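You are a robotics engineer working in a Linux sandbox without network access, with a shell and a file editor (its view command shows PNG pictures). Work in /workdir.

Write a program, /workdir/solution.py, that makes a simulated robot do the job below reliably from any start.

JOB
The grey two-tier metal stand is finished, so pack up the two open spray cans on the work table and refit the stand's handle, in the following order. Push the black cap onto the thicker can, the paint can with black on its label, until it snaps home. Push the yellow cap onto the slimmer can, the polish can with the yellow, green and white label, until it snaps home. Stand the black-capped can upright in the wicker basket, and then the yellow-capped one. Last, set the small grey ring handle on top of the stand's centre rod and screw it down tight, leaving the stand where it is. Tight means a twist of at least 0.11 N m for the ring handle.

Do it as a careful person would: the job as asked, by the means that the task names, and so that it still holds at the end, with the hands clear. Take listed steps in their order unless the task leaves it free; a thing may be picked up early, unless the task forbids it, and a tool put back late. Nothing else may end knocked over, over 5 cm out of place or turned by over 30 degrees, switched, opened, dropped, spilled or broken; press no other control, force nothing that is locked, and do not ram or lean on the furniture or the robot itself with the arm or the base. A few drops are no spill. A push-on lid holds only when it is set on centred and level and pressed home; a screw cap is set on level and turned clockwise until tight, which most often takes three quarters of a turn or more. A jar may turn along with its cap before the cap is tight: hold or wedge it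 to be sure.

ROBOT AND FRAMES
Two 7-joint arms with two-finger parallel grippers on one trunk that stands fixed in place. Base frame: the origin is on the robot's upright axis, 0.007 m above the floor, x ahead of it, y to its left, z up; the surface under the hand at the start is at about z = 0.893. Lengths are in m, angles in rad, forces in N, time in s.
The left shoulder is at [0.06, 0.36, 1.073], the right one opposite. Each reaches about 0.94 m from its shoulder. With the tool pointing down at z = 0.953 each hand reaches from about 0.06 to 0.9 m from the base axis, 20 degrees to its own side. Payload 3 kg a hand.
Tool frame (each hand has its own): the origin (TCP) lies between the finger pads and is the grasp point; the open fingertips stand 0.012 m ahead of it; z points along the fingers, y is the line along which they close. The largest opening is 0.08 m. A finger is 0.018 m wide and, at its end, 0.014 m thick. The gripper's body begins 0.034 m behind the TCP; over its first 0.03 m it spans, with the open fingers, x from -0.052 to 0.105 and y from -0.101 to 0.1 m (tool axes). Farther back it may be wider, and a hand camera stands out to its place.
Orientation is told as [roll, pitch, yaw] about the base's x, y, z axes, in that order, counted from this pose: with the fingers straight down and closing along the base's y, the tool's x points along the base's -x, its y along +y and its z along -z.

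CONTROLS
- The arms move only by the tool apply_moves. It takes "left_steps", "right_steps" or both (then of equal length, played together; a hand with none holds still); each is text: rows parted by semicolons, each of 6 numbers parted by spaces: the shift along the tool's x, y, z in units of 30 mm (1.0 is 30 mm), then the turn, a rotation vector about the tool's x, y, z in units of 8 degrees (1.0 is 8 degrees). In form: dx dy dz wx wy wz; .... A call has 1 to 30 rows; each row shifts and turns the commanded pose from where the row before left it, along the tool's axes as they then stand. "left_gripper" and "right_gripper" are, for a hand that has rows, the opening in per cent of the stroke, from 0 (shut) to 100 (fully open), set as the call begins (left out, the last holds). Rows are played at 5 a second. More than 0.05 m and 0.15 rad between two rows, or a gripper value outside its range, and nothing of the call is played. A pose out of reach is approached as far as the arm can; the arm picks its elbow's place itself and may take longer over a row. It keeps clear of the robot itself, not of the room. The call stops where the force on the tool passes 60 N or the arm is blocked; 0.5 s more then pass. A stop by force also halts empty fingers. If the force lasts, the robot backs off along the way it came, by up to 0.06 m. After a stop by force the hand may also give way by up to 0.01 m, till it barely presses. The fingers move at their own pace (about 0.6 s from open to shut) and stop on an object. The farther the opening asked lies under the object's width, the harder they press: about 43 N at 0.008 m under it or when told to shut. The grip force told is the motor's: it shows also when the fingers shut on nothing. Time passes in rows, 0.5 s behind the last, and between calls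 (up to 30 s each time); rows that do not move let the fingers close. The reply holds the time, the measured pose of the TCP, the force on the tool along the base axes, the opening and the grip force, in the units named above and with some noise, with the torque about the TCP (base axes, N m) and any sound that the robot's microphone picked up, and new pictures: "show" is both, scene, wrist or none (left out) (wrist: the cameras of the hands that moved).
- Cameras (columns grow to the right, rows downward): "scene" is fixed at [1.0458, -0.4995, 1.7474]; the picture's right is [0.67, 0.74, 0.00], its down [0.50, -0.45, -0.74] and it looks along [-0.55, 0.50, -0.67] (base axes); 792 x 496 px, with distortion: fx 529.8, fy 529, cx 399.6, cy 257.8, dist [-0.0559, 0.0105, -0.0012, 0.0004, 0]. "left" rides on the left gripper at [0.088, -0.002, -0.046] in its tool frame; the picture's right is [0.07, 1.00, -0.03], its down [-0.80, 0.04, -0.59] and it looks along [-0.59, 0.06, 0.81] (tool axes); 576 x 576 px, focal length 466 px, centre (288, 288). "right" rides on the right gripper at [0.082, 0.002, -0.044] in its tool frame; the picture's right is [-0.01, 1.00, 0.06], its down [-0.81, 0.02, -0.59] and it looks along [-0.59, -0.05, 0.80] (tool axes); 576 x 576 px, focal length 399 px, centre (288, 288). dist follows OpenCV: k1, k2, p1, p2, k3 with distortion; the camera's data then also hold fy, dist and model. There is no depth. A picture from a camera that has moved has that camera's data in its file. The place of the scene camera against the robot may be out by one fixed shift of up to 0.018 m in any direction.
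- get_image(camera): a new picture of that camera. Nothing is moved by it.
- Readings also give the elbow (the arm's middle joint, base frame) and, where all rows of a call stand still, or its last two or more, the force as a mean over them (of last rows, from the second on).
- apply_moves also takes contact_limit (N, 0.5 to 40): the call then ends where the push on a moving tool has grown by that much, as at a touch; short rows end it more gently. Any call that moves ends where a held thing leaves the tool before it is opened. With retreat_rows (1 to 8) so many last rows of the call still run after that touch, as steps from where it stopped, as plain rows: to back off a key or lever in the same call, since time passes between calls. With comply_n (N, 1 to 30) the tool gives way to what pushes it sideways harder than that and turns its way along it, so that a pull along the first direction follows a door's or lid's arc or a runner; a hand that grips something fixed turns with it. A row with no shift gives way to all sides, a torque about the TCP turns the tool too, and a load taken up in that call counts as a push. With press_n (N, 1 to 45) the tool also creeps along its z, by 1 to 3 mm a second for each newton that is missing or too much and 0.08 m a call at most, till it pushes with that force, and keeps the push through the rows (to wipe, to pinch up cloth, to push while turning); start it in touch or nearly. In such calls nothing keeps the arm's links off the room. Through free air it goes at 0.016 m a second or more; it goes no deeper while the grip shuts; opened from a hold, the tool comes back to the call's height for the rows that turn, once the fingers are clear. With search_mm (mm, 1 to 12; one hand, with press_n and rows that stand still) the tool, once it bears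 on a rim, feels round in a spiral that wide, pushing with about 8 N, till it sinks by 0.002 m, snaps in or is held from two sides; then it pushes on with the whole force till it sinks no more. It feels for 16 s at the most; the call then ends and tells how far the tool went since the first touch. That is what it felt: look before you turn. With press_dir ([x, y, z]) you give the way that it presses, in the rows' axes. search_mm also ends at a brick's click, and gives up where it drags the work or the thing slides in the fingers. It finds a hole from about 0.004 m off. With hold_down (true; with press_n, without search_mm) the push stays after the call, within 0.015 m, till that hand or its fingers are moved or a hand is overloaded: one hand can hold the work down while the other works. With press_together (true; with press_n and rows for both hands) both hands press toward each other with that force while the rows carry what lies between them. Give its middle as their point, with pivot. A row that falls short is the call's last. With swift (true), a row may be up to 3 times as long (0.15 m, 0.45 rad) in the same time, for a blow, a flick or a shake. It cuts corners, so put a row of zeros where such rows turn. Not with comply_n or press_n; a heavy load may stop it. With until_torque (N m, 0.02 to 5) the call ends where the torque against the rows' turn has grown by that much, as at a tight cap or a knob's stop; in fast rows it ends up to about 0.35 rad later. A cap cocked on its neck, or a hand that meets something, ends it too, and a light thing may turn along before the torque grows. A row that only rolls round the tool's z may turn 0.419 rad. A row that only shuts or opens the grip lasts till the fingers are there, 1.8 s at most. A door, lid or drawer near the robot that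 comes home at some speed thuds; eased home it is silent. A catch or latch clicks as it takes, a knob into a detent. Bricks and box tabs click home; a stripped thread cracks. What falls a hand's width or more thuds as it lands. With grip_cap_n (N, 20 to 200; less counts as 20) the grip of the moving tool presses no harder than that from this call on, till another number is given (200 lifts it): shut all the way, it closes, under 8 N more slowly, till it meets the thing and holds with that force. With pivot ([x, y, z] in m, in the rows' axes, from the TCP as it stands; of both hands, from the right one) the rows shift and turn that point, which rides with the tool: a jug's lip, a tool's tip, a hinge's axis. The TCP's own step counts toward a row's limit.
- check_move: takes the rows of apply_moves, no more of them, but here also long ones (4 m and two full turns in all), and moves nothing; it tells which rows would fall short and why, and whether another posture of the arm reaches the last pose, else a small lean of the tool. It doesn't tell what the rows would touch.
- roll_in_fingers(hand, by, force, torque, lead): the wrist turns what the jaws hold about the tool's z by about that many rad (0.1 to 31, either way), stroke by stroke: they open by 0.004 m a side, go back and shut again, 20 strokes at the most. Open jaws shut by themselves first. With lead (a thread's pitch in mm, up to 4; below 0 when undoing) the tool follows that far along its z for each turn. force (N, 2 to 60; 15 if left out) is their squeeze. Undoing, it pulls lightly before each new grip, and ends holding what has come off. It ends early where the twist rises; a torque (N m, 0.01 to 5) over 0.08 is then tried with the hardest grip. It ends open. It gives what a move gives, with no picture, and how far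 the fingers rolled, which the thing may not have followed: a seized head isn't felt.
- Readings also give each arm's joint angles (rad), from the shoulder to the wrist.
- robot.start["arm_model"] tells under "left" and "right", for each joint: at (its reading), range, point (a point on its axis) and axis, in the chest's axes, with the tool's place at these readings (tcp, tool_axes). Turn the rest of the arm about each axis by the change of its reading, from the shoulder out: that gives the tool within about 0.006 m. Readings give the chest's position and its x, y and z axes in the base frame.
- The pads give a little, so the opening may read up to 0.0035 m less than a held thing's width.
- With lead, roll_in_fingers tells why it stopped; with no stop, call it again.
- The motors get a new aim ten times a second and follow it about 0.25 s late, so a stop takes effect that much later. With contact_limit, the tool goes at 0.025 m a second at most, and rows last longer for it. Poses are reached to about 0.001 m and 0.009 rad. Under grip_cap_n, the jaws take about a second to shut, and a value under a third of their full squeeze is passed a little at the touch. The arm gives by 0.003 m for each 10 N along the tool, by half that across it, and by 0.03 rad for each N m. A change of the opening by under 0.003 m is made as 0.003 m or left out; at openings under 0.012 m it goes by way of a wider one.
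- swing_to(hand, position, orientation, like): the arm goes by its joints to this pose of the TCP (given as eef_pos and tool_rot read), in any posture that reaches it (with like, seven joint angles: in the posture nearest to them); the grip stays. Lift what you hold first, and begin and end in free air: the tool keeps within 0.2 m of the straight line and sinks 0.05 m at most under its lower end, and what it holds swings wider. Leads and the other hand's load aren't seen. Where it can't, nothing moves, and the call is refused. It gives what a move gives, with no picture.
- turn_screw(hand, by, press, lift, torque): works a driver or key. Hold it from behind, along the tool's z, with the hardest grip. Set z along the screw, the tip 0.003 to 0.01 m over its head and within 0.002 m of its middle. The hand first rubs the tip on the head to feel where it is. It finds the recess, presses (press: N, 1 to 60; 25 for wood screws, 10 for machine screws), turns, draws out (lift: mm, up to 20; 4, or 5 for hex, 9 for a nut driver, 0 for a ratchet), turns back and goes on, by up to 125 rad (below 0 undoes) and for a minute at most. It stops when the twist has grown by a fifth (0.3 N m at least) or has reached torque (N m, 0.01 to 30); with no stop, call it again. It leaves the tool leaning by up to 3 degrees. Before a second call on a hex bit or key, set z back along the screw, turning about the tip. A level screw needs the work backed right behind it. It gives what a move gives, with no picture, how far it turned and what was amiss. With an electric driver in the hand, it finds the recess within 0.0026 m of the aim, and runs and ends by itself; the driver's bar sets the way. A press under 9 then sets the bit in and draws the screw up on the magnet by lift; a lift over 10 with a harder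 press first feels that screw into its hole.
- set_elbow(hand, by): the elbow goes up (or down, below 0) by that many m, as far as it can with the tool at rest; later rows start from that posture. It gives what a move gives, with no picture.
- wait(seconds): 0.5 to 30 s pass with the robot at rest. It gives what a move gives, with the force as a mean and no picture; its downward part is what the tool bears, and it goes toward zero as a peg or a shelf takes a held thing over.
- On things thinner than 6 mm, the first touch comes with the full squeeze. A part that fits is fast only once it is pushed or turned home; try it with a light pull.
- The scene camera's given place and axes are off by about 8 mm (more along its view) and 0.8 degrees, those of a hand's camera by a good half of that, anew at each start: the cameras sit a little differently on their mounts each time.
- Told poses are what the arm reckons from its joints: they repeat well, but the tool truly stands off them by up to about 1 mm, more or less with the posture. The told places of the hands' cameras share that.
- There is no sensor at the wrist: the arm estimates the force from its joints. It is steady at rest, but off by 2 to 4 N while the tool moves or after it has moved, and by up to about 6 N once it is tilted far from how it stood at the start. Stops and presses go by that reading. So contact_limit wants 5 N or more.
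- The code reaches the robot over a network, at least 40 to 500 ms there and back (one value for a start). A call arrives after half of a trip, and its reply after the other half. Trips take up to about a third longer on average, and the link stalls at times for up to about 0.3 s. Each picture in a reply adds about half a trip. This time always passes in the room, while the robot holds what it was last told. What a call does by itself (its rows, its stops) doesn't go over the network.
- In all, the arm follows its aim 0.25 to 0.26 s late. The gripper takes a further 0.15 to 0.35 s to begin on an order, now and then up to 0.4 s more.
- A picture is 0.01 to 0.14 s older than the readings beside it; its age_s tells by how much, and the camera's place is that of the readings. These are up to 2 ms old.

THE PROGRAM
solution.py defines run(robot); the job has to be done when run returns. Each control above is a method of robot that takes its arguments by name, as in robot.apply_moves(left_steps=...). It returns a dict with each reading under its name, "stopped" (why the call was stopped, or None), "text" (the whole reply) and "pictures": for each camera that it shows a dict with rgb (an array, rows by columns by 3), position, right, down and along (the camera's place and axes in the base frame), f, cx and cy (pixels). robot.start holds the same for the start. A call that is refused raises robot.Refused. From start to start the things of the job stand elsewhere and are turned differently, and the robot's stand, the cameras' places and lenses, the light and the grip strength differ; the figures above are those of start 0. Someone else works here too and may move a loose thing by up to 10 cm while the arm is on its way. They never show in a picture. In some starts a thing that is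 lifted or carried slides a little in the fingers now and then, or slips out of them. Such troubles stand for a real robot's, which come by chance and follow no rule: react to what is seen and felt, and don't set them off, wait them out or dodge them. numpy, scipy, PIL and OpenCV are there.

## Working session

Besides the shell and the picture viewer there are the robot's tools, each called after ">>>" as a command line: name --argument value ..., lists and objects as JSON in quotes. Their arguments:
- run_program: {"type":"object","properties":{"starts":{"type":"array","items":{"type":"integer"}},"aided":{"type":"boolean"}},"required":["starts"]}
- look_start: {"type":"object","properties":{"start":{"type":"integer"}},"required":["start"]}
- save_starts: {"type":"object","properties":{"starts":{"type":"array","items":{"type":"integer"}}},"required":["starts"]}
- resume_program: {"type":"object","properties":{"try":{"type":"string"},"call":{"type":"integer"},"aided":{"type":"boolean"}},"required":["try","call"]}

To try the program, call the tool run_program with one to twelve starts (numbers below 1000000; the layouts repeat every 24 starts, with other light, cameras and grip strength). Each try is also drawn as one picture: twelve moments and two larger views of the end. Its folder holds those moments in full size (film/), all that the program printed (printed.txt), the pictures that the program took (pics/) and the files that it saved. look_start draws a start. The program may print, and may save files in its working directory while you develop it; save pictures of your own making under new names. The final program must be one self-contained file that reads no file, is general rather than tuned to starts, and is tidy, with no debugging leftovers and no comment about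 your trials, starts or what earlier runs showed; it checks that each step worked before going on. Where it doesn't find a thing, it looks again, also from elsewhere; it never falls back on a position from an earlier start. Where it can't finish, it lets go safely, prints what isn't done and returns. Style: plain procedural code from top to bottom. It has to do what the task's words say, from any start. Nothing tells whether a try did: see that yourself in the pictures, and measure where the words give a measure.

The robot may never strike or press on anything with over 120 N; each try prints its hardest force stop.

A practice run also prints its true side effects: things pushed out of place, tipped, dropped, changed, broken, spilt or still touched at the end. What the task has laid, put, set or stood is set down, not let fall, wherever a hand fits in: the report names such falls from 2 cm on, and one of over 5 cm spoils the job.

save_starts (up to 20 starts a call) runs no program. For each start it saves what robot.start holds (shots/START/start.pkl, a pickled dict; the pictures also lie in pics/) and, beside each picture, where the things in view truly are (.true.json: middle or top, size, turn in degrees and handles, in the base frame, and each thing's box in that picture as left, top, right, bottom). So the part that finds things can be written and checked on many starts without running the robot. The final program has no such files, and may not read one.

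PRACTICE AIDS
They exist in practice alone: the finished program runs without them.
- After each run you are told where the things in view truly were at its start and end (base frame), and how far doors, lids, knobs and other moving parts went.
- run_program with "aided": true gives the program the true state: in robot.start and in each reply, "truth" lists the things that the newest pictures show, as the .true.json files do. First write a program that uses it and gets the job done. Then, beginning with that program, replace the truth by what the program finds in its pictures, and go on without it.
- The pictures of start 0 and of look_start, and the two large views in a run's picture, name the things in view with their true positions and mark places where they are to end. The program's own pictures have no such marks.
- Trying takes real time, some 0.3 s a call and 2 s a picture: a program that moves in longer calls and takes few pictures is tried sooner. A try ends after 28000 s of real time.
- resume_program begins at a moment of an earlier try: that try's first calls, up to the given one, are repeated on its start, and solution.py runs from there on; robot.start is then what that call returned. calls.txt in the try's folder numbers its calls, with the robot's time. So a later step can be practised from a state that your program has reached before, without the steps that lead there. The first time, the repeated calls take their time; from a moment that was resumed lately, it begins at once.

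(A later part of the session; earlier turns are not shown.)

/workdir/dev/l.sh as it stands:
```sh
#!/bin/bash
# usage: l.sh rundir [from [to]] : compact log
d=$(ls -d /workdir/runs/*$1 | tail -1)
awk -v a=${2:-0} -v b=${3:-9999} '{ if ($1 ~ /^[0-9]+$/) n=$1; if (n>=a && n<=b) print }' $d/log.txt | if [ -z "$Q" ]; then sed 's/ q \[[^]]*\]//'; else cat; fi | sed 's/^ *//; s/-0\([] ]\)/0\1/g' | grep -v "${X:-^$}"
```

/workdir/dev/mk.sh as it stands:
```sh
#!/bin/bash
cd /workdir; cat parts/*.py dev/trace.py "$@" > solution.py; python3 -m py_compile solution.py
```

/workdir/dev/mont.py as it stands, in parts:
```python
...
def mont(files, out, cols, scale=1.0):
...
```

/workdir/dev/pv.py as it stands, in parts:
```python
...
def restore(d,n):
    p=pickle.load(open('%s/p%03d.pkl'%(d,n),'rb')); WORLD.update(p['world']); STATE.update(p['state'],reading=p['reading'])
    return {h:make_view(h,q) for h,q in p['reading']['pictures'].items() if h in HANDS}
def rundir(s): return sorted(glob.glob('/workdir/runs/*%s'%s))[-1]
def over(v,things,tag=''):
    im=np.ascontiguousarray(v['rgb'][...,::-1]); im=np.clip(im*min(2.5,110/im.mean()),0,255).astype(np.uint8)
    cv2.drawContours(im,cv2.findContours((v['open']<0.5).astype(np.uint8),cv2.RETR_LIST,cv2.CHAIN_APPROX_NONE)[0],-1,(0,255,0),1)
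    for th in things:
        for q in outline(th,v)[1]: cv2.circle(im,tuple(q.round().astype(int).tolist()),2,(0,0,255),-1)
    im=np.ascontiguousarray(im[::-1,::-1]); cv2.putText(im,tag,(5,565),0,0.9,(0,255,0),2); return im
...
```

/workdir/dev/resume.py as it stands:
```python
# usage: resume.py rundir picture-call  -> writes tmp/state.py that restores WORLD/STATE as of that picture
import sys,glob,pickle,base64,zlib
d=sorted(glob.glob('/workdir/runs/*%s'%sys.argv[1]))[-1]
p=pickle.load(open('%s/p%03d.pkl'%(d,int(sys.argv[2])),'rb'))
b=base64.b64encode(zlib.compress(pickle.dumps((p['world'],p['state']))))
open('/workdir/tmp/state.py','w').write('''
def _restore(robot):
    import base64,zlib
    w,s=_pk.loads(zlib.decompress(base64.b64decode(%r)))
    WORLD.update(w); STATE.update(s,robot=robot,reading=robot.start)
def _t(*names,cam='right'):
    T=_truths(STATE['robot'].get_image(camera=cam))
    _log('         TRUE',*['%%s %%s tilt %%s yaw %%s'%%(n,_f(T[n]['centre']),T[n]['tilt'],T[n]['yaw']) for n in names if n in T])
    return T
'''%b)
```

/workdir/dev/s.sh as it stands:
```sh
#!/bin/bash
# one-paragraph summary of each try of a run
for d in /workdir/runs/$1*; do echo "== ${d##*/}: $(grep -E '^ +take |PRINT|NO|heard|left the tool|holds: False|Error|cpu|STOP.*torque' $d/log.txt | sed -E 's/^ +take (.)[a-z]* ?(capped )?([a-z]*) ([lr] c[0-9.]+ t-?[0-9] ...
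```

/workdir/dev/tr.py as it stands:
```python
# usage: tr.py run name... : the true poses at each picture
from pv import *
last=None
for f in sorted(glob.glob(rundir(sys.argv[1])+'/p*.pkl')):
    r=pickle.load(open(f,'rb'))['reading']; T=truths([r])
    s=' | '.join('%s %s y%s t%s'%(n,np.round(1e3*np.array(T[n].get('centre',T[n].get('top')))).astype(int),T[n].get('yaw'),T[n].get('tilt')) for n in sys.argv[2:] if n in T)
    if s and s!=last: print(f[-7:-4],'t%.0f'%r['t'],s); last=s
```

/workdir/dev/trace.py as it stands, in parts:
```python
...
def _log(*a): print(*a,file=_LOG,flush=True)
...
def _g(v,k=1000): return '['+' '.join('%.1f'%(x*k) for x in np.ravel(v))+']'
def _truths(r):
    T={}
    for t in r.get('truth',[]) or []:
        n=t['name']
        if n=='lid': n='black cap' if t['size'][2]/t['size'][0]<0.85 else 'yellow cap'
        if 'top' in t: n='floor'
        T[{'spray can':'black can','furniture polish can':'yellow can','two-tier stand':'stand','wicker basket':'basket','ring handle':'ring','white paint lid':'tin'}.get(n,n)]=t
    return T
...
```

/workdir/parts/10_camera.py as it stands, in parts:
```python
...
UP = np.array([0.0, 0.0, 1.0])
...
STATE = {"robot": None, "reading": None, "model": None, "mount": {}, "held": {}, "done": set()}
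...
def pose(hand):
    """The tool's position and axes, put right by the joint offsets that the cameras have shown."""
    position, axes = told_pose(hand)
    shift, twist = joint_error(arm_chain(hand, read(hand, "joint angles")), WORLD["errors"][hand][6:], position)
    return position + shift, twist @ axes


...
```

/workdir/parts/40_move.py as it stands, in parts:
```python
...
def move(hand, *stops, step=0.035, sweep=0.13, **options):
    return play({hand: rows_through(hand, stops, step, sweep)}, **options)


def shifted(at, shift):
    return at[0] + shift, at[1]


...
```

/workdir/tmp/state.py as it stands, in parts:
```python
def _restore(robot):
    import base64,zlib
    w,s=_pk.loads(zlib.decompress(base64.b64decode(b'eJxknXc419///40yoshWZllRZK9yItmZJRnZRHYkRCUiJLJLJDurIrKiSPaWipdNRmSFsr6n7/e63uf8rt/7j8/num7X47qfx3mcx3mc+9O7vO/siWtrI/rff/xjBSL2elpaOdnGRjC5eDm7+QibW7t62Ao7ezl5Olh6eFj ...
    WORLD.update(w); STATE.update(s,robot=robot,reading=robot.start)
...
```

>>> run_program --starts '[49,50,53,58,59,60]' --aided true

```text
start 49: the program ran to its end; ended at 547 s after 243 calls; force stops 0; side effects: none; picture: runs/031_start49/film.png
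truly, at the start (base frame, m): spray can middle [0.891, 0.033, 0.994], turned 164.0 degrees; furniture polish can middle [0.772, 0.085, 0.994], turned -106.0 degrees; wicker basket top [0.763, -0.52, 0.93], turned 76.0 degrees; two-tier stand middle [0.496, 0.433, 1.052], turned 179.0 degrees
truly, at the end (base frame, m): spray can middle [0.791, -0.4, 1.008], turned 170.0 degrees; furniture polish can middle [0.756, -0.546, 1.026], turned -127.0 degrees; two-tier stand middle [0.494, 0.434, 1.052], turned 179.0 degrees; ring handle middle [0.494, 0.434, 1.237], turned -28.0 degrees

start 50: the program ran to its end; ended at 690 s after 297 calls; force stops 0; side effects: none; picture: runs/031_start50/film.png
truly, at the start (base frame, m): spray can middle [0.905, -0.229, 1.0], turned -53.0 degrees; furniture polish can middle [0.891, -0.093, 1.006], turned 41.0 degrees; wicker basket top [0.649, -0.576, 0.936], turned 55.0 degrees; two-tier stand middle [0.649, 0.356, 1.057], turned 100.0 degrees
truly, at the end (base frame, m): spray can middle [0.679, -0.471, 1.02], turned -136.0 degrees; furniture polish can middle [0.712, -0.571, 1.03], turned 44.0 degrees; wicker basket top [0.649, -0.575, 0.936], turned 55.0 degrees; two-tier stand middle [0.645, 0.357, 1.057], turned 87.0 degrees; ring handle middle [0.645, 0.357, 1.242], turned -53.0 degrees

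start 53: the program ran to its end; ended at 655 s after 284 calls; force stops 0; side effects: none; picture: runs/031_start53/film.png
truly, at the start (base frame, m): spray can middle [0.673, 0.03, 0.977], turned -156.0 degrees; furniture polish can middle [0.837, 0.019, 0.996], turned 167.0 degrees; wicker basket top [0.717, -0.553, 0.92], turned 94.0 degrees; two-tier stand middle [0.499, 0.38, 1.043], turned -175.0 degrees; lid middle [0.59, -0.108, 0.917], turned 122.0 degrees
truly, at the end (base frame, m): spray can middle [0.707, -0.449, 0.992], turned -160.0 degrees; furniture polish can middle [0.718, -0.57, 1.027], turned 154.0 degrees; wicker basket top [0.717, -0.553, 0.921], turned 94.0 degrees; two-tier stand middle [0.499, 0.379, 1.043], turned -178.0 degrees; ring handle middle [0.499, 0.379, 1.228], turned -34.0 degrees
Trying again, since the ring slipped out of the fingers.

start 58: the program ran to its end; ended at 673 s after 317 calls; force stops 0; side effects: none; picture: runs/031_start58/film.png
truly, at the start (base frame, m): spray can middle [0.961, -0.26, 1.004], turned 100.0 degrees; furniture polish can middle [0.936, -0.027, 1.015], turned 84.0 degrees; wicker basket top [0.679, -0.32, 0.917], turned -174.0 degrees; two-tier stand middle [0.699, 0.31, 1.06], turned -168.0 degrees
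truly, at the end (base frame, m): spray can middle [0.767, -0.344, 1.011], turned 118.0 degrees; furniture polish can middle [0.646, -0.304, 1.022], turned 144.0 degrees; two-tier stand middle [0.699, 0.31, 1.06], turned -168.0 degrees; lid middle [0.646, -0.304, 1.122], turned 81.0 degrees
Trying again, since the ring slipped out of the fingers.
Trying again, since the left hand was stopped: stopped in row 5 (left hand): the force on the tool changed by as much as was asked (hand on the other arm); the commanded pose now lies on the row's line, as far along as the tool got.
Trying again, since the left hand missed the ring.
Trying again, since the left hand missed the ring.
Trying again, since the left hand was stopped: stopped in row 5 (left hand): the force on the tool changed by as much as was asked (hand on the other arm); the commanded pose now lies on the row's line, as far along as the tool got.
Trying again, since the left hand was stopped: stopped in row 4 (left hand): the force on the tool changed by as much as was asked (hand on the other arm); the commanded pose now lies on the row's line, as far along as the tool got.
Trying again, since the left hand was stopped: stopped in row 5 (left hand): the force on the tool changed by as much as was asked (hand on the other arm); the commanded pose now lies on the row's line, as far along as the tool got.
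Trying again, since the left hand missed the ring.
While clearing the right hand: the ring is not where it should be.
Not done: screw the ring handle onto the stand.

start 59: the program ran to its end; ended at 634 s after 265 calls; force stops 0; side effects: none; picture: runs/031_start59/film.png
truly, at the start (base frame, m): spray can middle [0.688, -0.026, 0.988], turned -14.0 degrees; furniture polish can middle [0.93, 0.052, 1.002], turned -57.0 degrees; wicker basket top [0.729, -0.499, 0.929], turned 82.0 degrees; two-tier stand middle [0.652, 0.438, 1.052], turned 101.0 degrees
truly, at the end (base frame, m): spray can middle [0.745, -0.427, 1.008], turned -15.0 degrees; furniture polish can middle [0.68, -0.581, 1.039], turned -23.0 degrees; wicker basket top [0.729, -0.499, 0.929], turned 82.0 degrees; two-tier stand middle [0.653, 0.437, 1.052], turned 99.0 degrees; ring handle middle [0.653, 0.437, 1.238], turned -38.0 degrees

start 60: the program ran to its end; ended at 583 s after 245 calls; force stops 0; side effects: polish aerosol tipped; wicker basket was pushed out of place; picture: runs/031_start60/film.png
truly, at the start (base frame, m): spray can middle [0.881, -0.223, 0.976], turned 12.0 degrees; furniture polish can middle [0.687, 0.069, 0.989], turned 179.0 degrees; wicker basket top [0.579, -0.587, 0.916], turned 73.0 degrees; two-tier stand middle [0.687, 0.245, 1.041], turned -9.0 degrees
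truly, at the end (base frame, m): spray can middle [0.491, -0.43, 0.987], turned 7.0 degrees; furniture polish can middle [0.375, -0.498, 0.931], turned -59.0 degrees; wicker basket top [0.436, -0.554, 0.912], turned 30.0 degrees; two-tier stand middle [0.687, 0.245, 1.041], turned -9.0 degrees
Trying again, since the black capped can is not where it should be.
Giving up, since the black capped can was not found.
Not done: push the black cap onto the paint can.
Not done: stand the black-capped can in the basket.
Not done: screw the ring handle onto the stand.
```

```bash
cd /workdir && dev/s.sh 031 500; grep -n -E "heard|PRINT" runs/031_start60/log.txt | cut -c1-200
```

```text
== 031_start49: bcap l c1.8 t-45|nr|37 press snap|ycap l c0.7 t-30|65 press snap|bcapped can r c2.5 t-80|ycapped can r c2.2 t-68|r r c0.2 t0|T4|2 T3|cpu 62
== 031_start50: bcan r c1.1 t30|bcap r c0.7 t15|52 press snap|ycap r c1.4 t-45|85 press snap|bcapped can r c1.4 t-82|bcapped can r c2.4 t-82|ycapped can r c2.0 t-72|170 touch_down pop|173 set_fingers snap|r r c0.4 t0|r r c0.3 t-0|T6|2 T3|cpu 67
== 031_start53: bcap l c0.2 t-0|23 touch_down snap STOP 10 (left hand): touch|ycap l c1.4 t-45|57 press snap|bcapped can r c1.5 t-74|ycapped can r c2.0 t-74|r r c0.6 t-0|r r c0.5 t0|180 go left the tool|! the ring slipped out of the fingers.|r r c0.3 t0|2 T5|T2|cpu 63
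== 031_start58: bcan r c1.7 t-45|bcap r c0.5 t-30|56 press snap|ycan r c2.9 t60|ycap l c1.3 t15|106 press snap|bcapped can r c2.0 t-82|ycapped can r c1.5 t-74|3 nr|r r c0.1 t0|203 go left the tool|! the ring slipped out of the fingers.|r r c0.2 t0|! the left hand was stopped: stopped in row 5 (left hand): the force on the tool changed by as much as was asked (hand on the other arm); the commanded pose now lies on the row's line, as far along as the tool got.|2 ! the left hand missed the ring.|! the left hand wa
== 031_start59: bcap r c0.5 t-0|36 press snap|ycan l c2.4 t-60|ycap r c0.5 t15|91 press snap|bcapped can r c2.2 t-76|ycapped can r c2.3 t-72|r r c0.3 t0|3 T3|cpu 59
== 031_start60: bcap r c1.0 t-30|35 press snap|ycap l c0.4 t-0|65 press snap|bcapped can r c1.4 t-76|ycapped can r c1.3 t-72|bcapped can r c1.8 t-82|162 go pop|169 set_fingers thud|! the black capped can is not where it should be.|PRINT Giving up, since the black capped can was not found.|PRINT Not done: push the black cap onto the paint can.|PRINT Not done: stand the black-capped can in the basket.|PRINT Not done: screw the ring handle onto the stand.|cpu 132
45: 35 t112 press<snap_cap<cap_can r [884 -224 1094] [-1 -31 37] F [-0 -1 25] Tz0.12 w0.0 q [-2 8 4 11 -1 8 -5] heard: snap
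76: 65 t171 press<snap_cap<cap_can l [687 68 1121] [-1 -0 54] F [1 3 26] Tz0.27 w0.0 q [3 4 2 13 -1 14 14] heard: snap
168:162 t388 go<travel<hover r [486 -297 1049] [-2 76 28] F [5 -1 -5] Tz0.07 w59.5 q [-21 -8 22 16 -1 22 -7] heard: pop
176:169 t397 set_fingers<let_go<set_down r [486 -298 1046] [-1 76 29] F [4 1 -6] Tz0.08 w80.0 q [-21 -8 22 16 -1 22 -7] heard: thud
182:PRINT Trying again, since the black capped can is not where it should be.
233:PRINT Giving up, since the black capped can was not found.
235:PRINT Not done: push the black cap onto the paint can.
236:PRINT Not done: stand the black-capped can in the basket.
237:PRINT Not done: screw the ring handle onto the stand.
```

View /workdir/runs/031_start60/film.png

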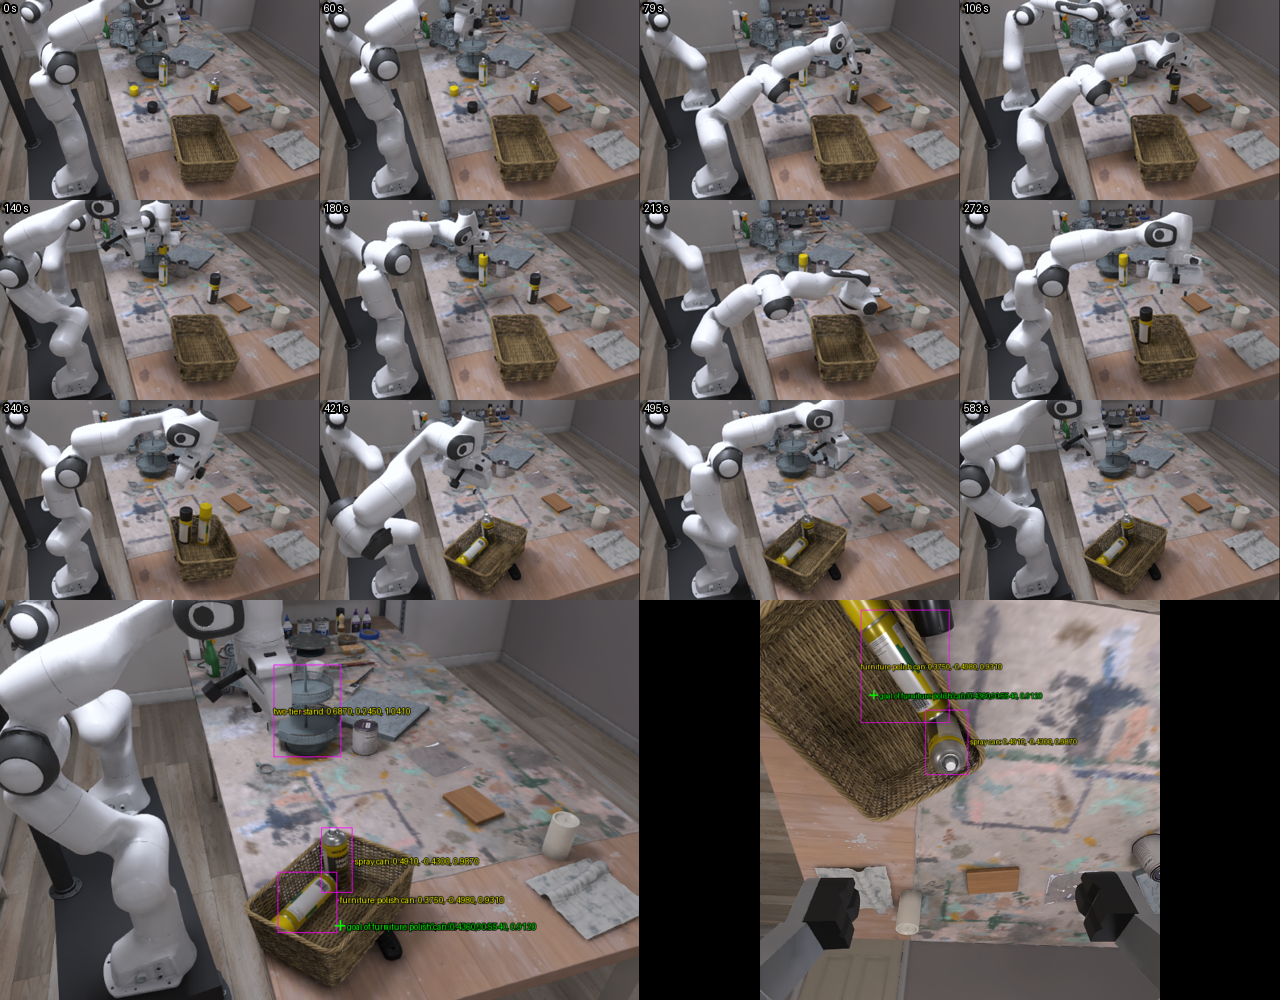

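```bash
cd /workdir && X='point_camera|park' dev/l.sh 031_start60 128 165 | cut -c1-170; cd dev; python3 tr.py 031_start60 'black can' 'yellow can' | sed -n '/^09/,/^17/p' | head; cd ..;  X='point_camera|park' dev/l.sh 031_start50 160 176 | cut -c1-170
```

```text
128 t314 go<travel<point_camera l [573 -211 1285] [4 -34 -75] F [2 -2 1] Tz-0.09 w80.0
129 t315 look<watch<set_in_basket r [648 -502 1171] [-7 66 -84] F [4 -2 -4] Tz0.18 w56.9
measure_load: [-155.5 0.0 55.5] sup 0 | yellow capped can [643 -515 1006] m-1.00 s0.997 err[-0.5 0.7 0.4] tilt 6.7/7 
130 t320 touch_down<set_in_basket<pack_can r [648 -501 1082] [-7 66 -84] F [2 -3 -4] Tz0.48 w56.9
131 t323 touch_down<set_in_basket<pack_can r [649 -501 1071] [-7 66 -85] F [2 -3 -2] Tz0.23 w56.9 STOP 9 (right hand): touch
132 t324 check_load<touch_down<set_in_basket r [649 -501 1071] [-7 66 -85] F [2 -3 -2] Tz0.24 w56.9
remember: yellow capped can [643 -515 907] m-1.00 s0.997 err[0.2 1.0 -99.0] tilt 6.7/7 
133 t325 set_fingers<let_go<set_in_basket r [649 -501 1071] [-7 66 -85] F [2 -3 -2] Tz0.22 w80.0
134 t327 let_go<set_in_basket<pack_can r [653 -519 1079] [-7 66 -85] F [2 -3 -1] Tz0.16 w80.0
135 t328 let_go<set_in_basket<pack_can r [666 -573 1104] [-7 66 -85] F [2 -1 -3] Tz0.26 w80.0
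remember: yellow capped can [643 -515 907] m-1.00 s0.997 err[0.3 0.9 -99.2] tilt 6.7/7 
136 t329 rise<set_in_basket<pack_can r [666 -573 1114] [-8 66 -85] F [2 -2 -2] Tz-0.01 w80.0
138 t334 go<travel<park l [340 413 1390] [0 0 0] F [2 1 0] Tz0.14 w80.0
140 t340 go<travel<point_camera r [537 -499 1286] [-3 12 -55] F [1 0 1] Tz-0.08 w80.0
141 t341 look<measure_basket<check_basket r [537 -499 1286] [-2 12 -55] F [1 0 1] Tz-0.08 w80.0
143 t345 go<travel<point_camera r [608 -541 1276] [-3 21 -116] F [-1 -1 1] Tz-0.08 w80.0
144 t346 look<measure_basket<check_basket r [608 -541 1276] [-3 21 -115] F [-1 -1 1] Tz-0.08 w80.0
146 t353 go<travel<point_camera r [589 -605 1294] [-1 22 56] F [1 1 -1] Tz0.25 w80.0
147 t354 go<travel<point_camera r [587 -610 1296] [3 24 69] F [0 1 0] Tz0.08 w80.0
148 t355 look<measure_basket<check_basket r [588 -610 1296] [3 24 69] F [0 1 0] Tz0.08 w80.0
150 t358 go<travel<point_camera r [501 -608 1306] [4 15 9] F [2 0 0] Tz0.13 w80.0
151 t359 look<measure_basket<check_basket r [502 -608 1306] [4 15 9] F [2 0 0] Tz0.11 w80.0
remember: basket [572 -612 909] m0.90 s1.002 err[-7.0 -24.1 -0.4] tilt 6.5/7 
remember: yellow capped can [644 -516 904] m0.70 s0.997 err[0.4 -0.1 -1.6] tilt 6.9/7 
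take black capped can r c1.8 t-82 r c2.2 t-82
153 t370 go<travel<take r [430 -337 1082] [-25 66 73] F [-1 1 -3] Tz0.01 w80.0
154 t372 go<travel<take r [554 -367 1053] [21 82 123] F [-1 0 -4] Tz0.43 w80.0
155 t373 look<take<take r [554 -366 1053] [20 82 122] F [-1 -1 -4] Tz0.40 w80.0
remember: black capped can [569 -468 904] m0.86 s0.945 err[0.4 0.6 0.2] tilt 6.7/7 
156 t374 go<take<take r [558 -380 1052] [22 82 124] F [-1 2 -4] Tz0.24 w80.0
157 t378 take<take<make_room r [572 -448 1042] [19 81 120] F [-1 2 -3] Tz0.04 w80.0
158 t380 set_fingers<take<take r [572 -448 1041] [18 81 119] F [0 4 -3] Tz0.06 w60.1
159 t381 go<take<take r [572 -448 1055] [23 81 125] F [-1 1 -7] Tz-0.04 w60.1
160 t383 raise_elbow<travel<hover r [572 -449 1056] [23 81 124] F [-1 0 -7] Tz0.14 w60.1 right hand out of reach, approached as far as the arm can: row 1
162 t388 go<travel<hover r [486 -297 1049] [-2 76 28] F [5 -1 -5] Tz0.07 w59.5 heard: pop
163 t390 touch_down<set_down<make_room r [486 -298 1048] [-1 76 29] F [3 0 -7] Tz0.20 w59.3 STOP 1 (right hand): touch
164 t391 check_load<touch_down<set_down r [486 -298 1048] [-1 76 29] F [3 0 -7] Tz0.23 w59.3
165 t392 touch_down<set_down<make_room r [486 -298 1047] [-1 76 29] F [4 0 -6] Tz0.03 w59.2 STOP 1 (right hand): touch
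094 t235 black can [ 575 -488 1093] y63.0 t5 | yellow can [686  68 989] y179.0 t0
106 t260 black can [ 571 -459  988] y66.0 t7 | yellow can [686  68 989] y179.0 t0
129 t315 black can [ 571 -459  988] y66.0 t7 | yellow can [ 646 -505 1104] y176.0 t7
141 t341 black can [ 571 -459  988] y66.0 t7 | yellow can [ 647 -505 1004] y176.0 t7
172 t401 black can [ 491 -430  987] y7.0 t7 | yellow can [ 375 -498  931] y-59.0 t90
160 t386 go<take<take r [864 -163 1094] [0 72 -112] F [0 0 0] Tz-0.17 w80.1
161 t390 take<take<set_in_basket r [890 -101 1073] [1 72 -111] F [0 -1 -1] Tz-0.09 w80.1
162 t392 set_fingers<take<take r [890 -101 1074] [1 72 -111] F [0 -2 0] Tz-0.09 w57.4
163 t393 go<take<take r [891 -101 1087] [-1 72 -112] F [1 -2 -6] Tz-0.24 w57.4
164 t394 raise_elbow<travel<hover r [890 -101 1087] [1 72 -111] F [0 0 -6] Tz-0.16 w57.4 right hand out of reach, approached as far as the arm can: row 1
route:  (3.7s)
166 t404 go<travel<hover r [713 -563 1193] [-3 66 -112] F [0 -1 -3] Tz-0.02 w57.4
168 t409 go<travel<point_camera l [354 -297 1352] [-12 -28 -21] F [1 -1 0] Tz-0.10 w80.1
169 t410 look<watch<set_in_basket r [714 -562 1193] [-3 66 -112] F [0 -1 -4] Tz-0.18 w57.4
measure_load: [-157.4 0.0 57.1] sup 0 | yellow capped can [707 -573 1025] m-1.00 s1.009 err[1.1 1.6 -1.4] tilt 6.2/7 
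170 t415 touch_down<set_in_basket<pack_can r [713 -562 1107] [-2 65 -112] F [0 -1 -5] Tz-0.33 w57.4 heard: pop
171 t417 touch_down<set_in_basket<pack_can r [712 -563 1099] [-3 65 -112] F [0 0 -2] Tz-0.22 w57.4 STOP 7 (right hand): touch
172 t419 check_load<touch_down<set_in_basket r [712 -563 1099] [-3 65 -112] F [0 0 -3] Tz-0.22 w57.4
remember: yellow capped can [704 -575 932] m-1.00 s1.009 err[-0.8 0.4 -95.2] tilt 7.0/7 
173 t420 set_fingers<let_go<set_in_basket r [712 -563 1099] [-3 65 -112] F [1 0 1] Tz-0.19 w80.1 heard: snap
174 t422 let_go<set_in_basket<pack_can r [707 -580 1107] [-3 65 -112] F [0 -1 0] Tz-0.07 w80.1
175 t424 let_go<set_in_basket<pack_can r [688 -631 1133] [-3 65 -112] F [-2 1 -1] Tz-0.33 w80.1
remember: yellow capped can [705 -574 928] m-1.00 s1.009 err[-0.0 1.6 -98.9] tilt 6.7/7 
176 t426 rise<set_in_basket<pack_can r [688 -631 1252] [-3 65 -112] F [-1 0 -1] Tz-0.30 w80.1
```

```bash
cd /workdir && python3 dev/resume.py 031_start50 169 && cat > tmp/x.py <<'EOF'
def _rel():
    T=_truths(STATE['robot'].get_image(camera='left')); p,R=pose('right')
    a,b=np.array(T['yellow can']['centre']),np.array(T['yellow cap']['centre'])
    _log('       REL can',_g((a-p)@R),'cap',_g((b-p)@R),'d %.1f'%(1e3*np.linalg.norm(a-b)),T['yellow can']['tilt'],T['yellow cap']['tilt'],T['yellow can']['size'],T['yellow cap']['size'])
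def _run(robot):
    _restore(robot); h='right'; at=pose(h); _rel()
    for k in range(5):
        move(h,shifted(at,-UP*0.086),step=0.01,contact_limit=6); _rel()
        move(h,at,step=0.03); _rel()
EOF
dev/mk.sh tmp/state.py tmp/x.py
```

```text
(no output)
```

>>> resume_program --try "031_start50" --call 169 --aided true

```text
start 50: the program ran to its end; ended at 443 s after 21 calls; force stops 0; side effects: polish aerosol is still touched; polish aerosol/cap is still touched; picture: runs/032_start50/film.png
truly, at the start (base frame, m): spray can middle [0.905, -0.229, 1.0], turned -53.0 degrees; furniture polish can middle [0.891, -0.093, 1.006], turned 41.0 degrees; wicker basket top [0.649, -0.576, 0.936], turned 55.0 degrees; two-tier stand middle [0.649, 0.356, 1.057], turned 100.0 degrees
truly, at the end (base frame, m): spray can middle [0.677, -0.468, 1.018], turned -136.0 degrees; furniture polish can middle [0.711, -0.565, 1.125], turned 44.0 degrees; two-tier stand middle [0.649, 0.356, 1.057], turned 100.0 degrees; lid middle [0.716, -0.555, 1.219], turned 97.0 degrees; lid middle [0.683, -0.459, 1.105], turned 99.0 degrees; wicker basket middle [0.653, -0.569, 0.998], turned 55.0 degrees; plastic scraper middle [0.606, -0.563, 0.92], turned 74.0 degrees
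```

```bash
cd /workdir && dev/l.sh 032_start50 | cut -c1-150
```

```text
REL can [-61.9 -0.2 24.1] cap [27.3 0.5 -4.4] d 93.6 7 7 [0.058, 0.058, 0.199] [0.058, 0.058, 0.053]
1 t415 _run r [714 -563 1107] [-3 66 -112] F [-1 -2 -4] Tz-0.25 w57.4 heard: pop
REL can [-62.3 -0.1 23.9] cap [28.0 -0.7 -4.4] d 94.7 7 7 [0.058, 0.058, 0.199] [0.058, 0.058, 0.053]
2 t417 _run r [713 -561 1193] [-3 66 -112] F [-1 0 -5] Tz-0.31 w57.4
REL can [-62.2 0.5 23.4] cap [27.7 0.2 -6.0] d 94.6 7 7 [0.058, 0.058, 0.199] [0.058, 0.058, 0.053]
3 t421 _run r [714 -564 1107] [-3 66 -113] F [-1 0 -4] Tz-0.14 w57.4
REL can [-61.4 0.2 24.5] cap [27.6 -0.0 -4.3] d 93.6 7 7 [0.058, 0.058, 0.199] [0.058, 0.058, 0.053]
4 t423 _run r [713 -562 1193] [-2 66 -112] F [0 -2 -4] Tz-0.11 w57.4
REL can [-62.0 -0.5 24.3] cap [28.4 0.2 -4.1] d 94.7 7 7 [0.058, 0.058, 0.199] [0.058, 0.058, 0.053]
5 t428 _run r [714 -562 1106] [-3 66 -112] F [0 -1 -5] Tz-0.18 w57.4
REL can [-61.6 0.3 23.5] cap [27.9 -0.5 -4.0] d 93.7 6 7 [0.058, 0.058, 0.199] [0.058, 0.058, 0.053]
6 t430 _run r [714 -562 1194] [-3 66 -112] F [-1 -1 -5] Tz-0.15 w57.4
REL can [-62.9 -0.2 24.1] cap [27.5 -0.1 -4.2] d 94.7 7 7 [0.058, 0.058, 0.199] [0.058, 0.058, 0.053]
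7 t434 _run r [714 -563 1106] [-3 66 -112] F [-1 -2 -5] Tz0.08 w57.4
REL can [-62.3 0.4 23.9] cap [28.1 0.5 -4.4] d 94.7 7 7 [0.058, 0.058, 0.199] [0.058, 0.058, 0.053]
8 t436 _run r [713 -562 1194] [-3 66 -112] F [0 0 -4] Tz-0.03 w57.4
REL can [-62.5 0.1 24.3] cap [27.5 -0.1 -4.8] d 94.6 6 6 [0.058, 0.058, 0.199] [0.058, 0.058, 0.053]
9 t441 _run r [713 -563 1107] [-3 66 -112] F [1 -1 -5] Tz0.23 w57.4
REL can [-62.8 -0.1 24.9] cap [27.2 -0.3 -3.9] d 94.6 6 6 [0.058, 0.058, 0.199] [0.058, 0.058, 0.053]
10 t442 _run r [714 -562 1193] [-2 66 -112] F [1 1 -5] Tz-0.08 w57.4
REL can [-62.7 -0.2 24.1] cap [27.6 -0.4 -4.4] d 94.7 6 7 [0.058, 0.058, 0.199] [0.058, 0.058, 0.053]
cpu 1
```

```bash
cd /workdir && X='point_camera|park' dev/l.sh 031_start58 194 250 | cut -c1-150; cd dev; python3 tr.py 031_start58 ring | tail -12
```

```text
194 t462 look<measure_basket<check_basket r [606 -272 1310] [-6 9 -26] F [-2 -4 1] Tz-0.06 w79.6
remember: basket [678 -320 912] m1.00 s0.905 err[-0.9 0.3 2.2] tilt 1.1/0 
remember: black capped can [768 -344 915] m0.78 s1.053 err[0.5 0.2 -2.0] tilt 0.2/0 
remember: yellow capped can [646 -304 916] m0.86 s1.063 err[-0.1 -0.1 -1.0] tilt 0.1/0 
take ring r c0.1 t0
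196 t469 go<travel<take r [492 180 1006] [0 0 28] F [-3 -4 0] Tz0.03 w79.6
197 t470 look<take<take r [492 180 1006] [0 0 28] F [-3 -4 0] Tz0.03 w79.6
remember: ring [525 198 915] m0.89 s1.000 err[0.3 -0.1 0.2] tilt 95.0/95 
198 t472 go<take<take r [491 180 993] [0 0 28] F [-2 -2 2] Tz0.13 w35.5
199 t475 take<take<fit_ring r [492 181 922] [0 0 28] F [-2 -3 2] Tz-0.04 w35.5
200 t477 set_fingers<take<take r [492 180 922] [0 0 29] F [-2 -3 2] Tz-0.01 w14.4
201 t478 go<take<take r [491 180 936] [0 0 28] F [-2 -2 -2] Tz-0.01 w14.4
203 t480 go<travel<hand_over r [468 98 997] [10 -12 49] F [-1 -3 1] Tz0.11 w0.0 STOP 7 (right hand): the held thing left the tool
204 t482 check_load<go<travel r [468 98 998] [10 -12 49] F [-1 -3 1] Tz0.06 w0.0
PRINT Trying again, since the ring slipped out of the fingers.
205 t486 rise<look_round<known r [468 98 1238] [10 -12 49] F [-2 -3 1] Tz-0.04 w0.0
207 t490 go<travel<park r [341 -415 1409] [0 0 0] F [-1 -4 -1] Tz-0.09 w0.0
208 t493 park<look_round<known r [341 -414 1409] [0 0 0] F [-2 -3 2] Tz-0.07 w0.0
210 t496 go<travel<point_camera l [450 321 1296] [-8 3 -61] F [0 0 0] Tz0.08 w79.5
211 t497 look<look_round<known l [450 321 1296] [-8 3 -61] F [0 0 0] Tz0.06 w79.5
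213 t500 go<travel<point_camera l [387 190 1284] [-1 11 -25] F [-1 0 -1] Tz0.11 w79.5
214 t501 look<look_round<known l [387 190 1284] [-1 11 -26] F [-1 0 0] Tz0.10 w79.5
216 t504 go<travel<point_camera l [307 67 1298] [6 3 10] F [0 0 0] Tz0.16 w79.5
217 t505 look<look_round<known l [307 68 1298] [6 3 10] F [0 0 0] Tz0.17 w79.5
remember: ring [491 139 915] m0.92 s1.000 err[0.3 0.0 -0.8] tilt 95.0/95 
take ring r c0.2 t0
218 t510 raise_elbow<travel<park l [307 68 1298] [6 3 10] F [0 -1 0] Tz0.01 w79.5 left hand out of reach, approached as far as the arm can: row 1
220 t513 go<travel<park l [340 413 1410] [0 0 0] F [0 -1 0] Tz0.10 w79.5
221 t516 park<take<take l [340 413 1410] [0 0 0] F [-2 -1 0] Tz0.06 w79.5
222 t517 set_fingers<take<take r [341 -415 1409] [0 0 0] F [-1 -4 0] Tz-0.15 w80.0
224 t522 go<travel<take r [465 110 1006] [0 0 50] F [-2 -4 1] Tz-0.01 w80.0
225 t523 look<take<take r [465 110 1006] [0 0 50] F [-2 -4 0] Tz-0.01 w80.0
remember: ring [492 139 915] m0.87 s1.000 err[0.7 0.4 -0.8] tilt 95.0/95 
226 t525 go<take<take r [467 111 992] [0 0 50] F [-2 -5 1] Tz0.00 w35.8
227 t529 take<take<fit_ring r [468 110 923] [0 0 50] F [0 -1 2] Tz-0.03 w35.8
228 t530 set_fingers<take<take r [468 111 923] [0 1 50] F [0 -2 1] Tz-0.03 w14.5
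229 t532 go<take<take r [467 111 937] [0 0 50] F [0 -2 -4] Tz0.05 w14.5
230 t533 raise_elbow<travel<hand_over r [467 111 937] [0 0 50] F [0 -2 -3] Tz0.03 w14.5 right hand out of reach, approached as far as the arm can: row
232 t537 go<travel<hand_over r [429 -50 1108] [-1 -45 91] F [-1 -4 0] Tz-0.03 w14.5
233 t538 set_fingers<hand_over<fit_ring l [340 413 1410] [0 0 0] F [0 1 0] Tz0.12 w39.4
235 t545 go<travel<hand_over l [423 91 1214] [46 -8 -172] F [0 1 -1] Tz0.12 w39.4
236 t547 go<travel<hand_over l [428 69 1201] [50 0 -180] F [0 -1 -1] Tz0.25 w39.4
237 t548 look<hand_over<fit_ring r [429 -50 1108] [-1 -45 91] F [0 -5 0] Tz0.00 w14.5
measure_load: [-12.0 -0.0 18.7] sup [0.21 0.49] | ring [429 -28 1104] m-1.00 s1.000 err[0.2 -8.3 -26.9] tilt 27.5/52 (1.7s)
238 t552 go<hand_over<fit_ring l [429 0 1159] [28 1 -180] F [-1 0 -1] Tz0.13 w39.4
239 t554 go<hand_over<fit_ring l [429 -15 1129] [28 1 -180] F [0 0 1] Tz0.08 w39.4 STOP 5 (left hand): touch (hand on the other arm)
PRINT Trying again, since the left hand was stopped: stopped in row 5 (left hand): the force on the tool changed by as much as was asked (hand on the 
241 t556 go<travel<hand_over r [429 -51 1107] [0 -45 90] F [0 -9 -4] Tz0.13 w14.5
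242 t557 set_fingers<hand_over<fit_ring l [429 -15 1131] [28 1 -180] F [-1 2 3] Tz0.09 w39.4
244 t559 go<travel<hand_over l [427 20 1201] [27 0 -180] F [0 -2 -1] Tz0.19 w39.4
245 t560 look<hand_over<fit_ring r [429 -50 1109] [0 -45 90] F [0 -5 0] Tz0.14 w14.5
measure_load: [-12.0 -0.0 18.7] sup [0.21 0.49] | ring [429 -29 1104] m-1.00 s1.000 err[0.4 -8.6 -26.5] tilt 27.6/52 (1.2s)
246 t563 go<hand_over<fit_ring l [429 0 1158] [27 0 -180] F [-1 -1 -1] Tz0.19 w39.4
247 t566 go<hand_over<fit_ring l [430 -18 1130] [29 1 -180] F [-2 3 8] Tz0.11 w39.4
248 t567 set_fingers<hand_over<fit_ring l [430 -18 1129] [29 1 -180] F [-2 3 9] Tz0.13 w0.0
249 t568 set_fingers<let_go<hand_over l [430 -18 1129] [29 1 -180] F [-2 3 9] Tz0.11 w40.0
250 t570 let_go<hand_over<fit_ring l [428 -10 1142] [28 0 -180] F [-2 -1 0] Tz0.11 w40.0
026 t98 ring [519 195 915] y118.0 t95
211 t497 ring [487 134 916] y140.0 t95
237 t548 ring [ 429  -23 1125] y177.0 t52
257 t577 ring [ 430  -23 1126] y176.0 t51
293 t629 ring [ 430  -22 1126] y176.0 t51
314 t666 ring [479  81 916] y-178.0 t95
```

```bash
cd /workdir/dev && python3 pv.py 031_start58 2 0.9 237
```

```text
(no output)
```

View /workdir/tmp/a.png

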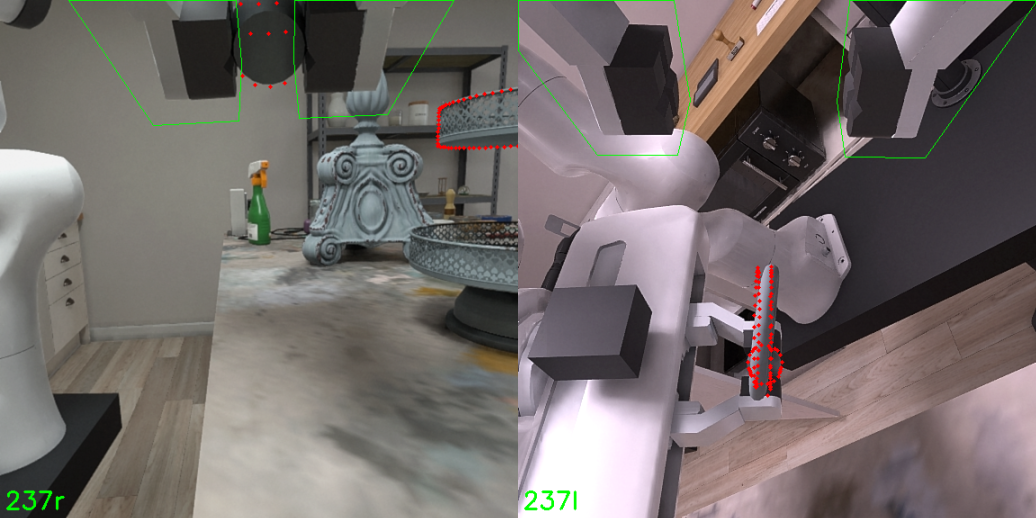

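```bash
cd /workdir && cat dev/t_load.py; grep -h "measure_load.*ring" runs/027*/log.txt runs/030*/log.txt runs/031_start{49,50,53,59}/log.txt | sed 's/ *measure_load: //; s/| ring .* err/err/' | paste - - - | cut -c1-260
```

```text
from pv import *
_fo=fit_best
def fit_best(*a):
    r=_fo(*a); global M; M=r; return r
import data; data.fit_best=fit_best
for d in sorted(sum([glob.glob('/workdir/runs/%s*'%a) for a in sys.argv[1:]],[])):
    seen=set(); out=[]
    for f in sorted(glob.glob(d+'/p*.pkl')):
        p=pickle.load(open(f,'rb'))
        if not p['state']['held']: continue
        V=restore(d,int(f[-7:-4])); T=truths([p['reading']])
        for h in STATE['held']:
            n=STATE['held'][h]['name'].replace('capped ','')
            if n in T and ((n,h) not in seen or n=='ring'):
                seen.add((n,h)); h0=STATE['held'][h]; t=time.time()
                vs=[v for k,v in V.items() if k!=h or n=='ring']
                st=fit_outline(h0,[in_frame(unhidden(v,held_thing(h)),pose(h)) for v in vs],SLIDE+RISE,(0.003,0.003,0.002,0.002) if n=='ring' else (0.007,0.005,0.004,0.004))
                th=measure_load(h,vs); c=to_base(th,np.array([0.0065,0,0]) if n=='ring' else UP*SHAPES[n]['height']/2)
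                print(d[-11:],f[-7:-4],n,'stay',st['support'].round(2),'mov',M['support'].round(2),'USED'*(h0 is not STATE['held'][h]),np.round(1e3*(T[n]['centre']-c)).astype(int),'t%.0f/%s %.1fs'%(np.degrees(np.arccos(-th['axes'][2,0] if n=='ring' else th['axes'][2,2])),T[n]['tilt'],time.time()-t))
[-42.6 -0.0 9.1] sup [0.65] err[0.0 4.1 2.1] tilt 50.4/50 (1.6s)	[0.9 0.0 27.2] sup [0.64 0.79] err[-0.9 0.6 -0.2] tilt 50.4/51 	[1.9 -0.0 26.8] sup [0.46 0.71] err[-0.1 0.6 -0.6] tilt 0.2/0 
[-40.1 0.0 8.9] sup [0.69 0.47] err[0.2 1.3 1.1] tilt 49.4/50 (1.6s)	[-1.0 0.0 22.5] sup [0.7  0.73] err[-0.4 0.8 0.4] tilt 49.6/50 	[-41.1 0.0 10.0] sup [0.67 0.63] err[-0.4 1.9 1.1] tilt 50.1/51 (1.5s)
[-0.1 0.0 24.3] sup [0.66 0.71] err[-0.9 0.8 -0.0] tilt 50.1/51 	[0.2 0.0 24.9] sup [0.56 0.67] err[-1.0 -0.2 0.4] tilt 0.3/1 	[-39.3 -0.0 7.7] sup [0.67] err[0.4 1.6 -0.6] tilt 49.8/50 (1.5s)
[0.4 -0.0 22.6] sup [0.64 0.82] err[-0.2 0.3 -0.5] tilt 49.9/49 	[0.3 -0.0 23.2] sup [0.54 0.66] err[0.7 0.9 -0.9] tilt 0.3/1 	[-40.0 -0.0 8.6] sup [0.6] err[-0.7 1.3 0.2] tilt 49.8/50 (1.6s)
[0.3 -0.0 23.2] sup [0.44 0.85] err[0.5 0.3 -0.4] tilt 49.5/49 	[1.1 -0.0 23.8] sup [0.39 0.63] err[-0.9 1.3 -1.3] tilt 0.2/0 	[-41.6 -0.0 8.2] sup [0.65] err[0.4 1.8 2.3] tilt 50.1/50 (1.5s)
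[-0.9 -0.0 24.7] sup [0.58 0.77] err[-0.2 -0.8 0.7] tilt 50.1/49 	[0.1 -0.0 24.5] sup [0.29 0.63] err[-0.1 0.6 0.4] tilt 0.3/1 	[-44.8 -0.0 8.5] sup [0.69 0.29] err[0.1 4.8 3.9] tilt 49.2/50 (1.6s)
[-0.1 0.0 29.3] sup [0.54 0.75] err[-0.2 -0.6 -0.0] tilt 49.2/50 	[0.1 0.0 28.9] sup [0.52 0.64] err[-0.1 0.5 -0.4] tilt 0.3/1 	[-38.7 -0.0 8.6] sup [0.6] err[-0.3 2.1 0.9] tilt 50.1/50 (1.4s)
[-0.4 0.0 24.5] sup [0.46 0.84] err[-0.2 1.0 -0.3] tilt 49.9/51 	[1.7 0.0 25.5] sup [0.4  0.71] err[-1.2 0.3 -0.4] tilt 0.4/1 	[-39.5 -0.0 8.0] sup [0.69 0.49] err[-0.0 1.0 1.1] tilt 49.8/50 (1.5s)
[0.2 0.0 24.7] sup [0.58 0.66] err[0.0 0.4 0.3] tilt 49.8/50 	[0.4 0.0 24.7] sup [0.51 0.73] err[0.4 0.2 -0.1] tilt 0.5/0 	[-41.7 0.0 9.6] sup [0.75 0.71] err[-0.2 0.8 1.1] tilt 49.7/50 (1.6s)
[-0.4 -0.0 22.9] sup [0.68 0.71] err[-0.5 0.1 1.0] tilt 50.0/49 	[0.2 -0.0 23.6] sup [0.55 0.7 ] err[-0.4 0.2 0.7] tilt 0.1/1 	[-39.3 -0.0 8.3] sup [0.67] err[-0.0 2.4 0.4] tilt 49.8/50 (1.6s)
[-1.0 -0.0 24.7] sup [0.6  0.82] err[-0.1 0.5 -0.7] tilt 49.5/49 	[-1.1 -0.0 24.9] sup [0.48 0.76] err[0.4 0.3 -0.3] tilt 0.4/1 	[-44.5 -0.0 7.9] sup [0.69 0.31] err[0.2 4.6 4.4] tilt 49.8/50 (1.6s)
[0.9 0.0 29.2] sup [0.6  0.72] err[0.3 -0.3 -0.4] tilt 49.7/50 	[-0.8 0.0 35.9] sup [0.53 0.66] err[-0.4 0.5 0.0] tilt 1.5/1 	[-41.6 -0.0 8.1] sup [0.63] err[0.4 3.3 2.2] tilt 49.9/50 (1.5s)
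[-0.2 -0.0 26.1] sup [0.65 0.88] err[-0.5 -0.0 -0.4] tilt 50.0/50 	[-0.4 -0.0 26.9] sup [0.45 0.54] err[-0.1 0.5 -1.2] tilt 0.0/1 	
```

```bash
cd /workdir/dev && cat > t_x.py <<'EOF'
from pv import *
d=rundir(sys.argv[1]); ims=[]
for n in sys.argv[2:]:
    for v in restore(d,int(n)).values():
        v=dict(v,open=(v['tones'][...,3]<0.5).astype(np.float32)); ims.append(over(v,[]))
mont(ims,'/workdir/tmp/a.png',4,0.55)
EOF
python3 t_x.py 031_start60 141 144 148 151
```

```text
(no output)
```

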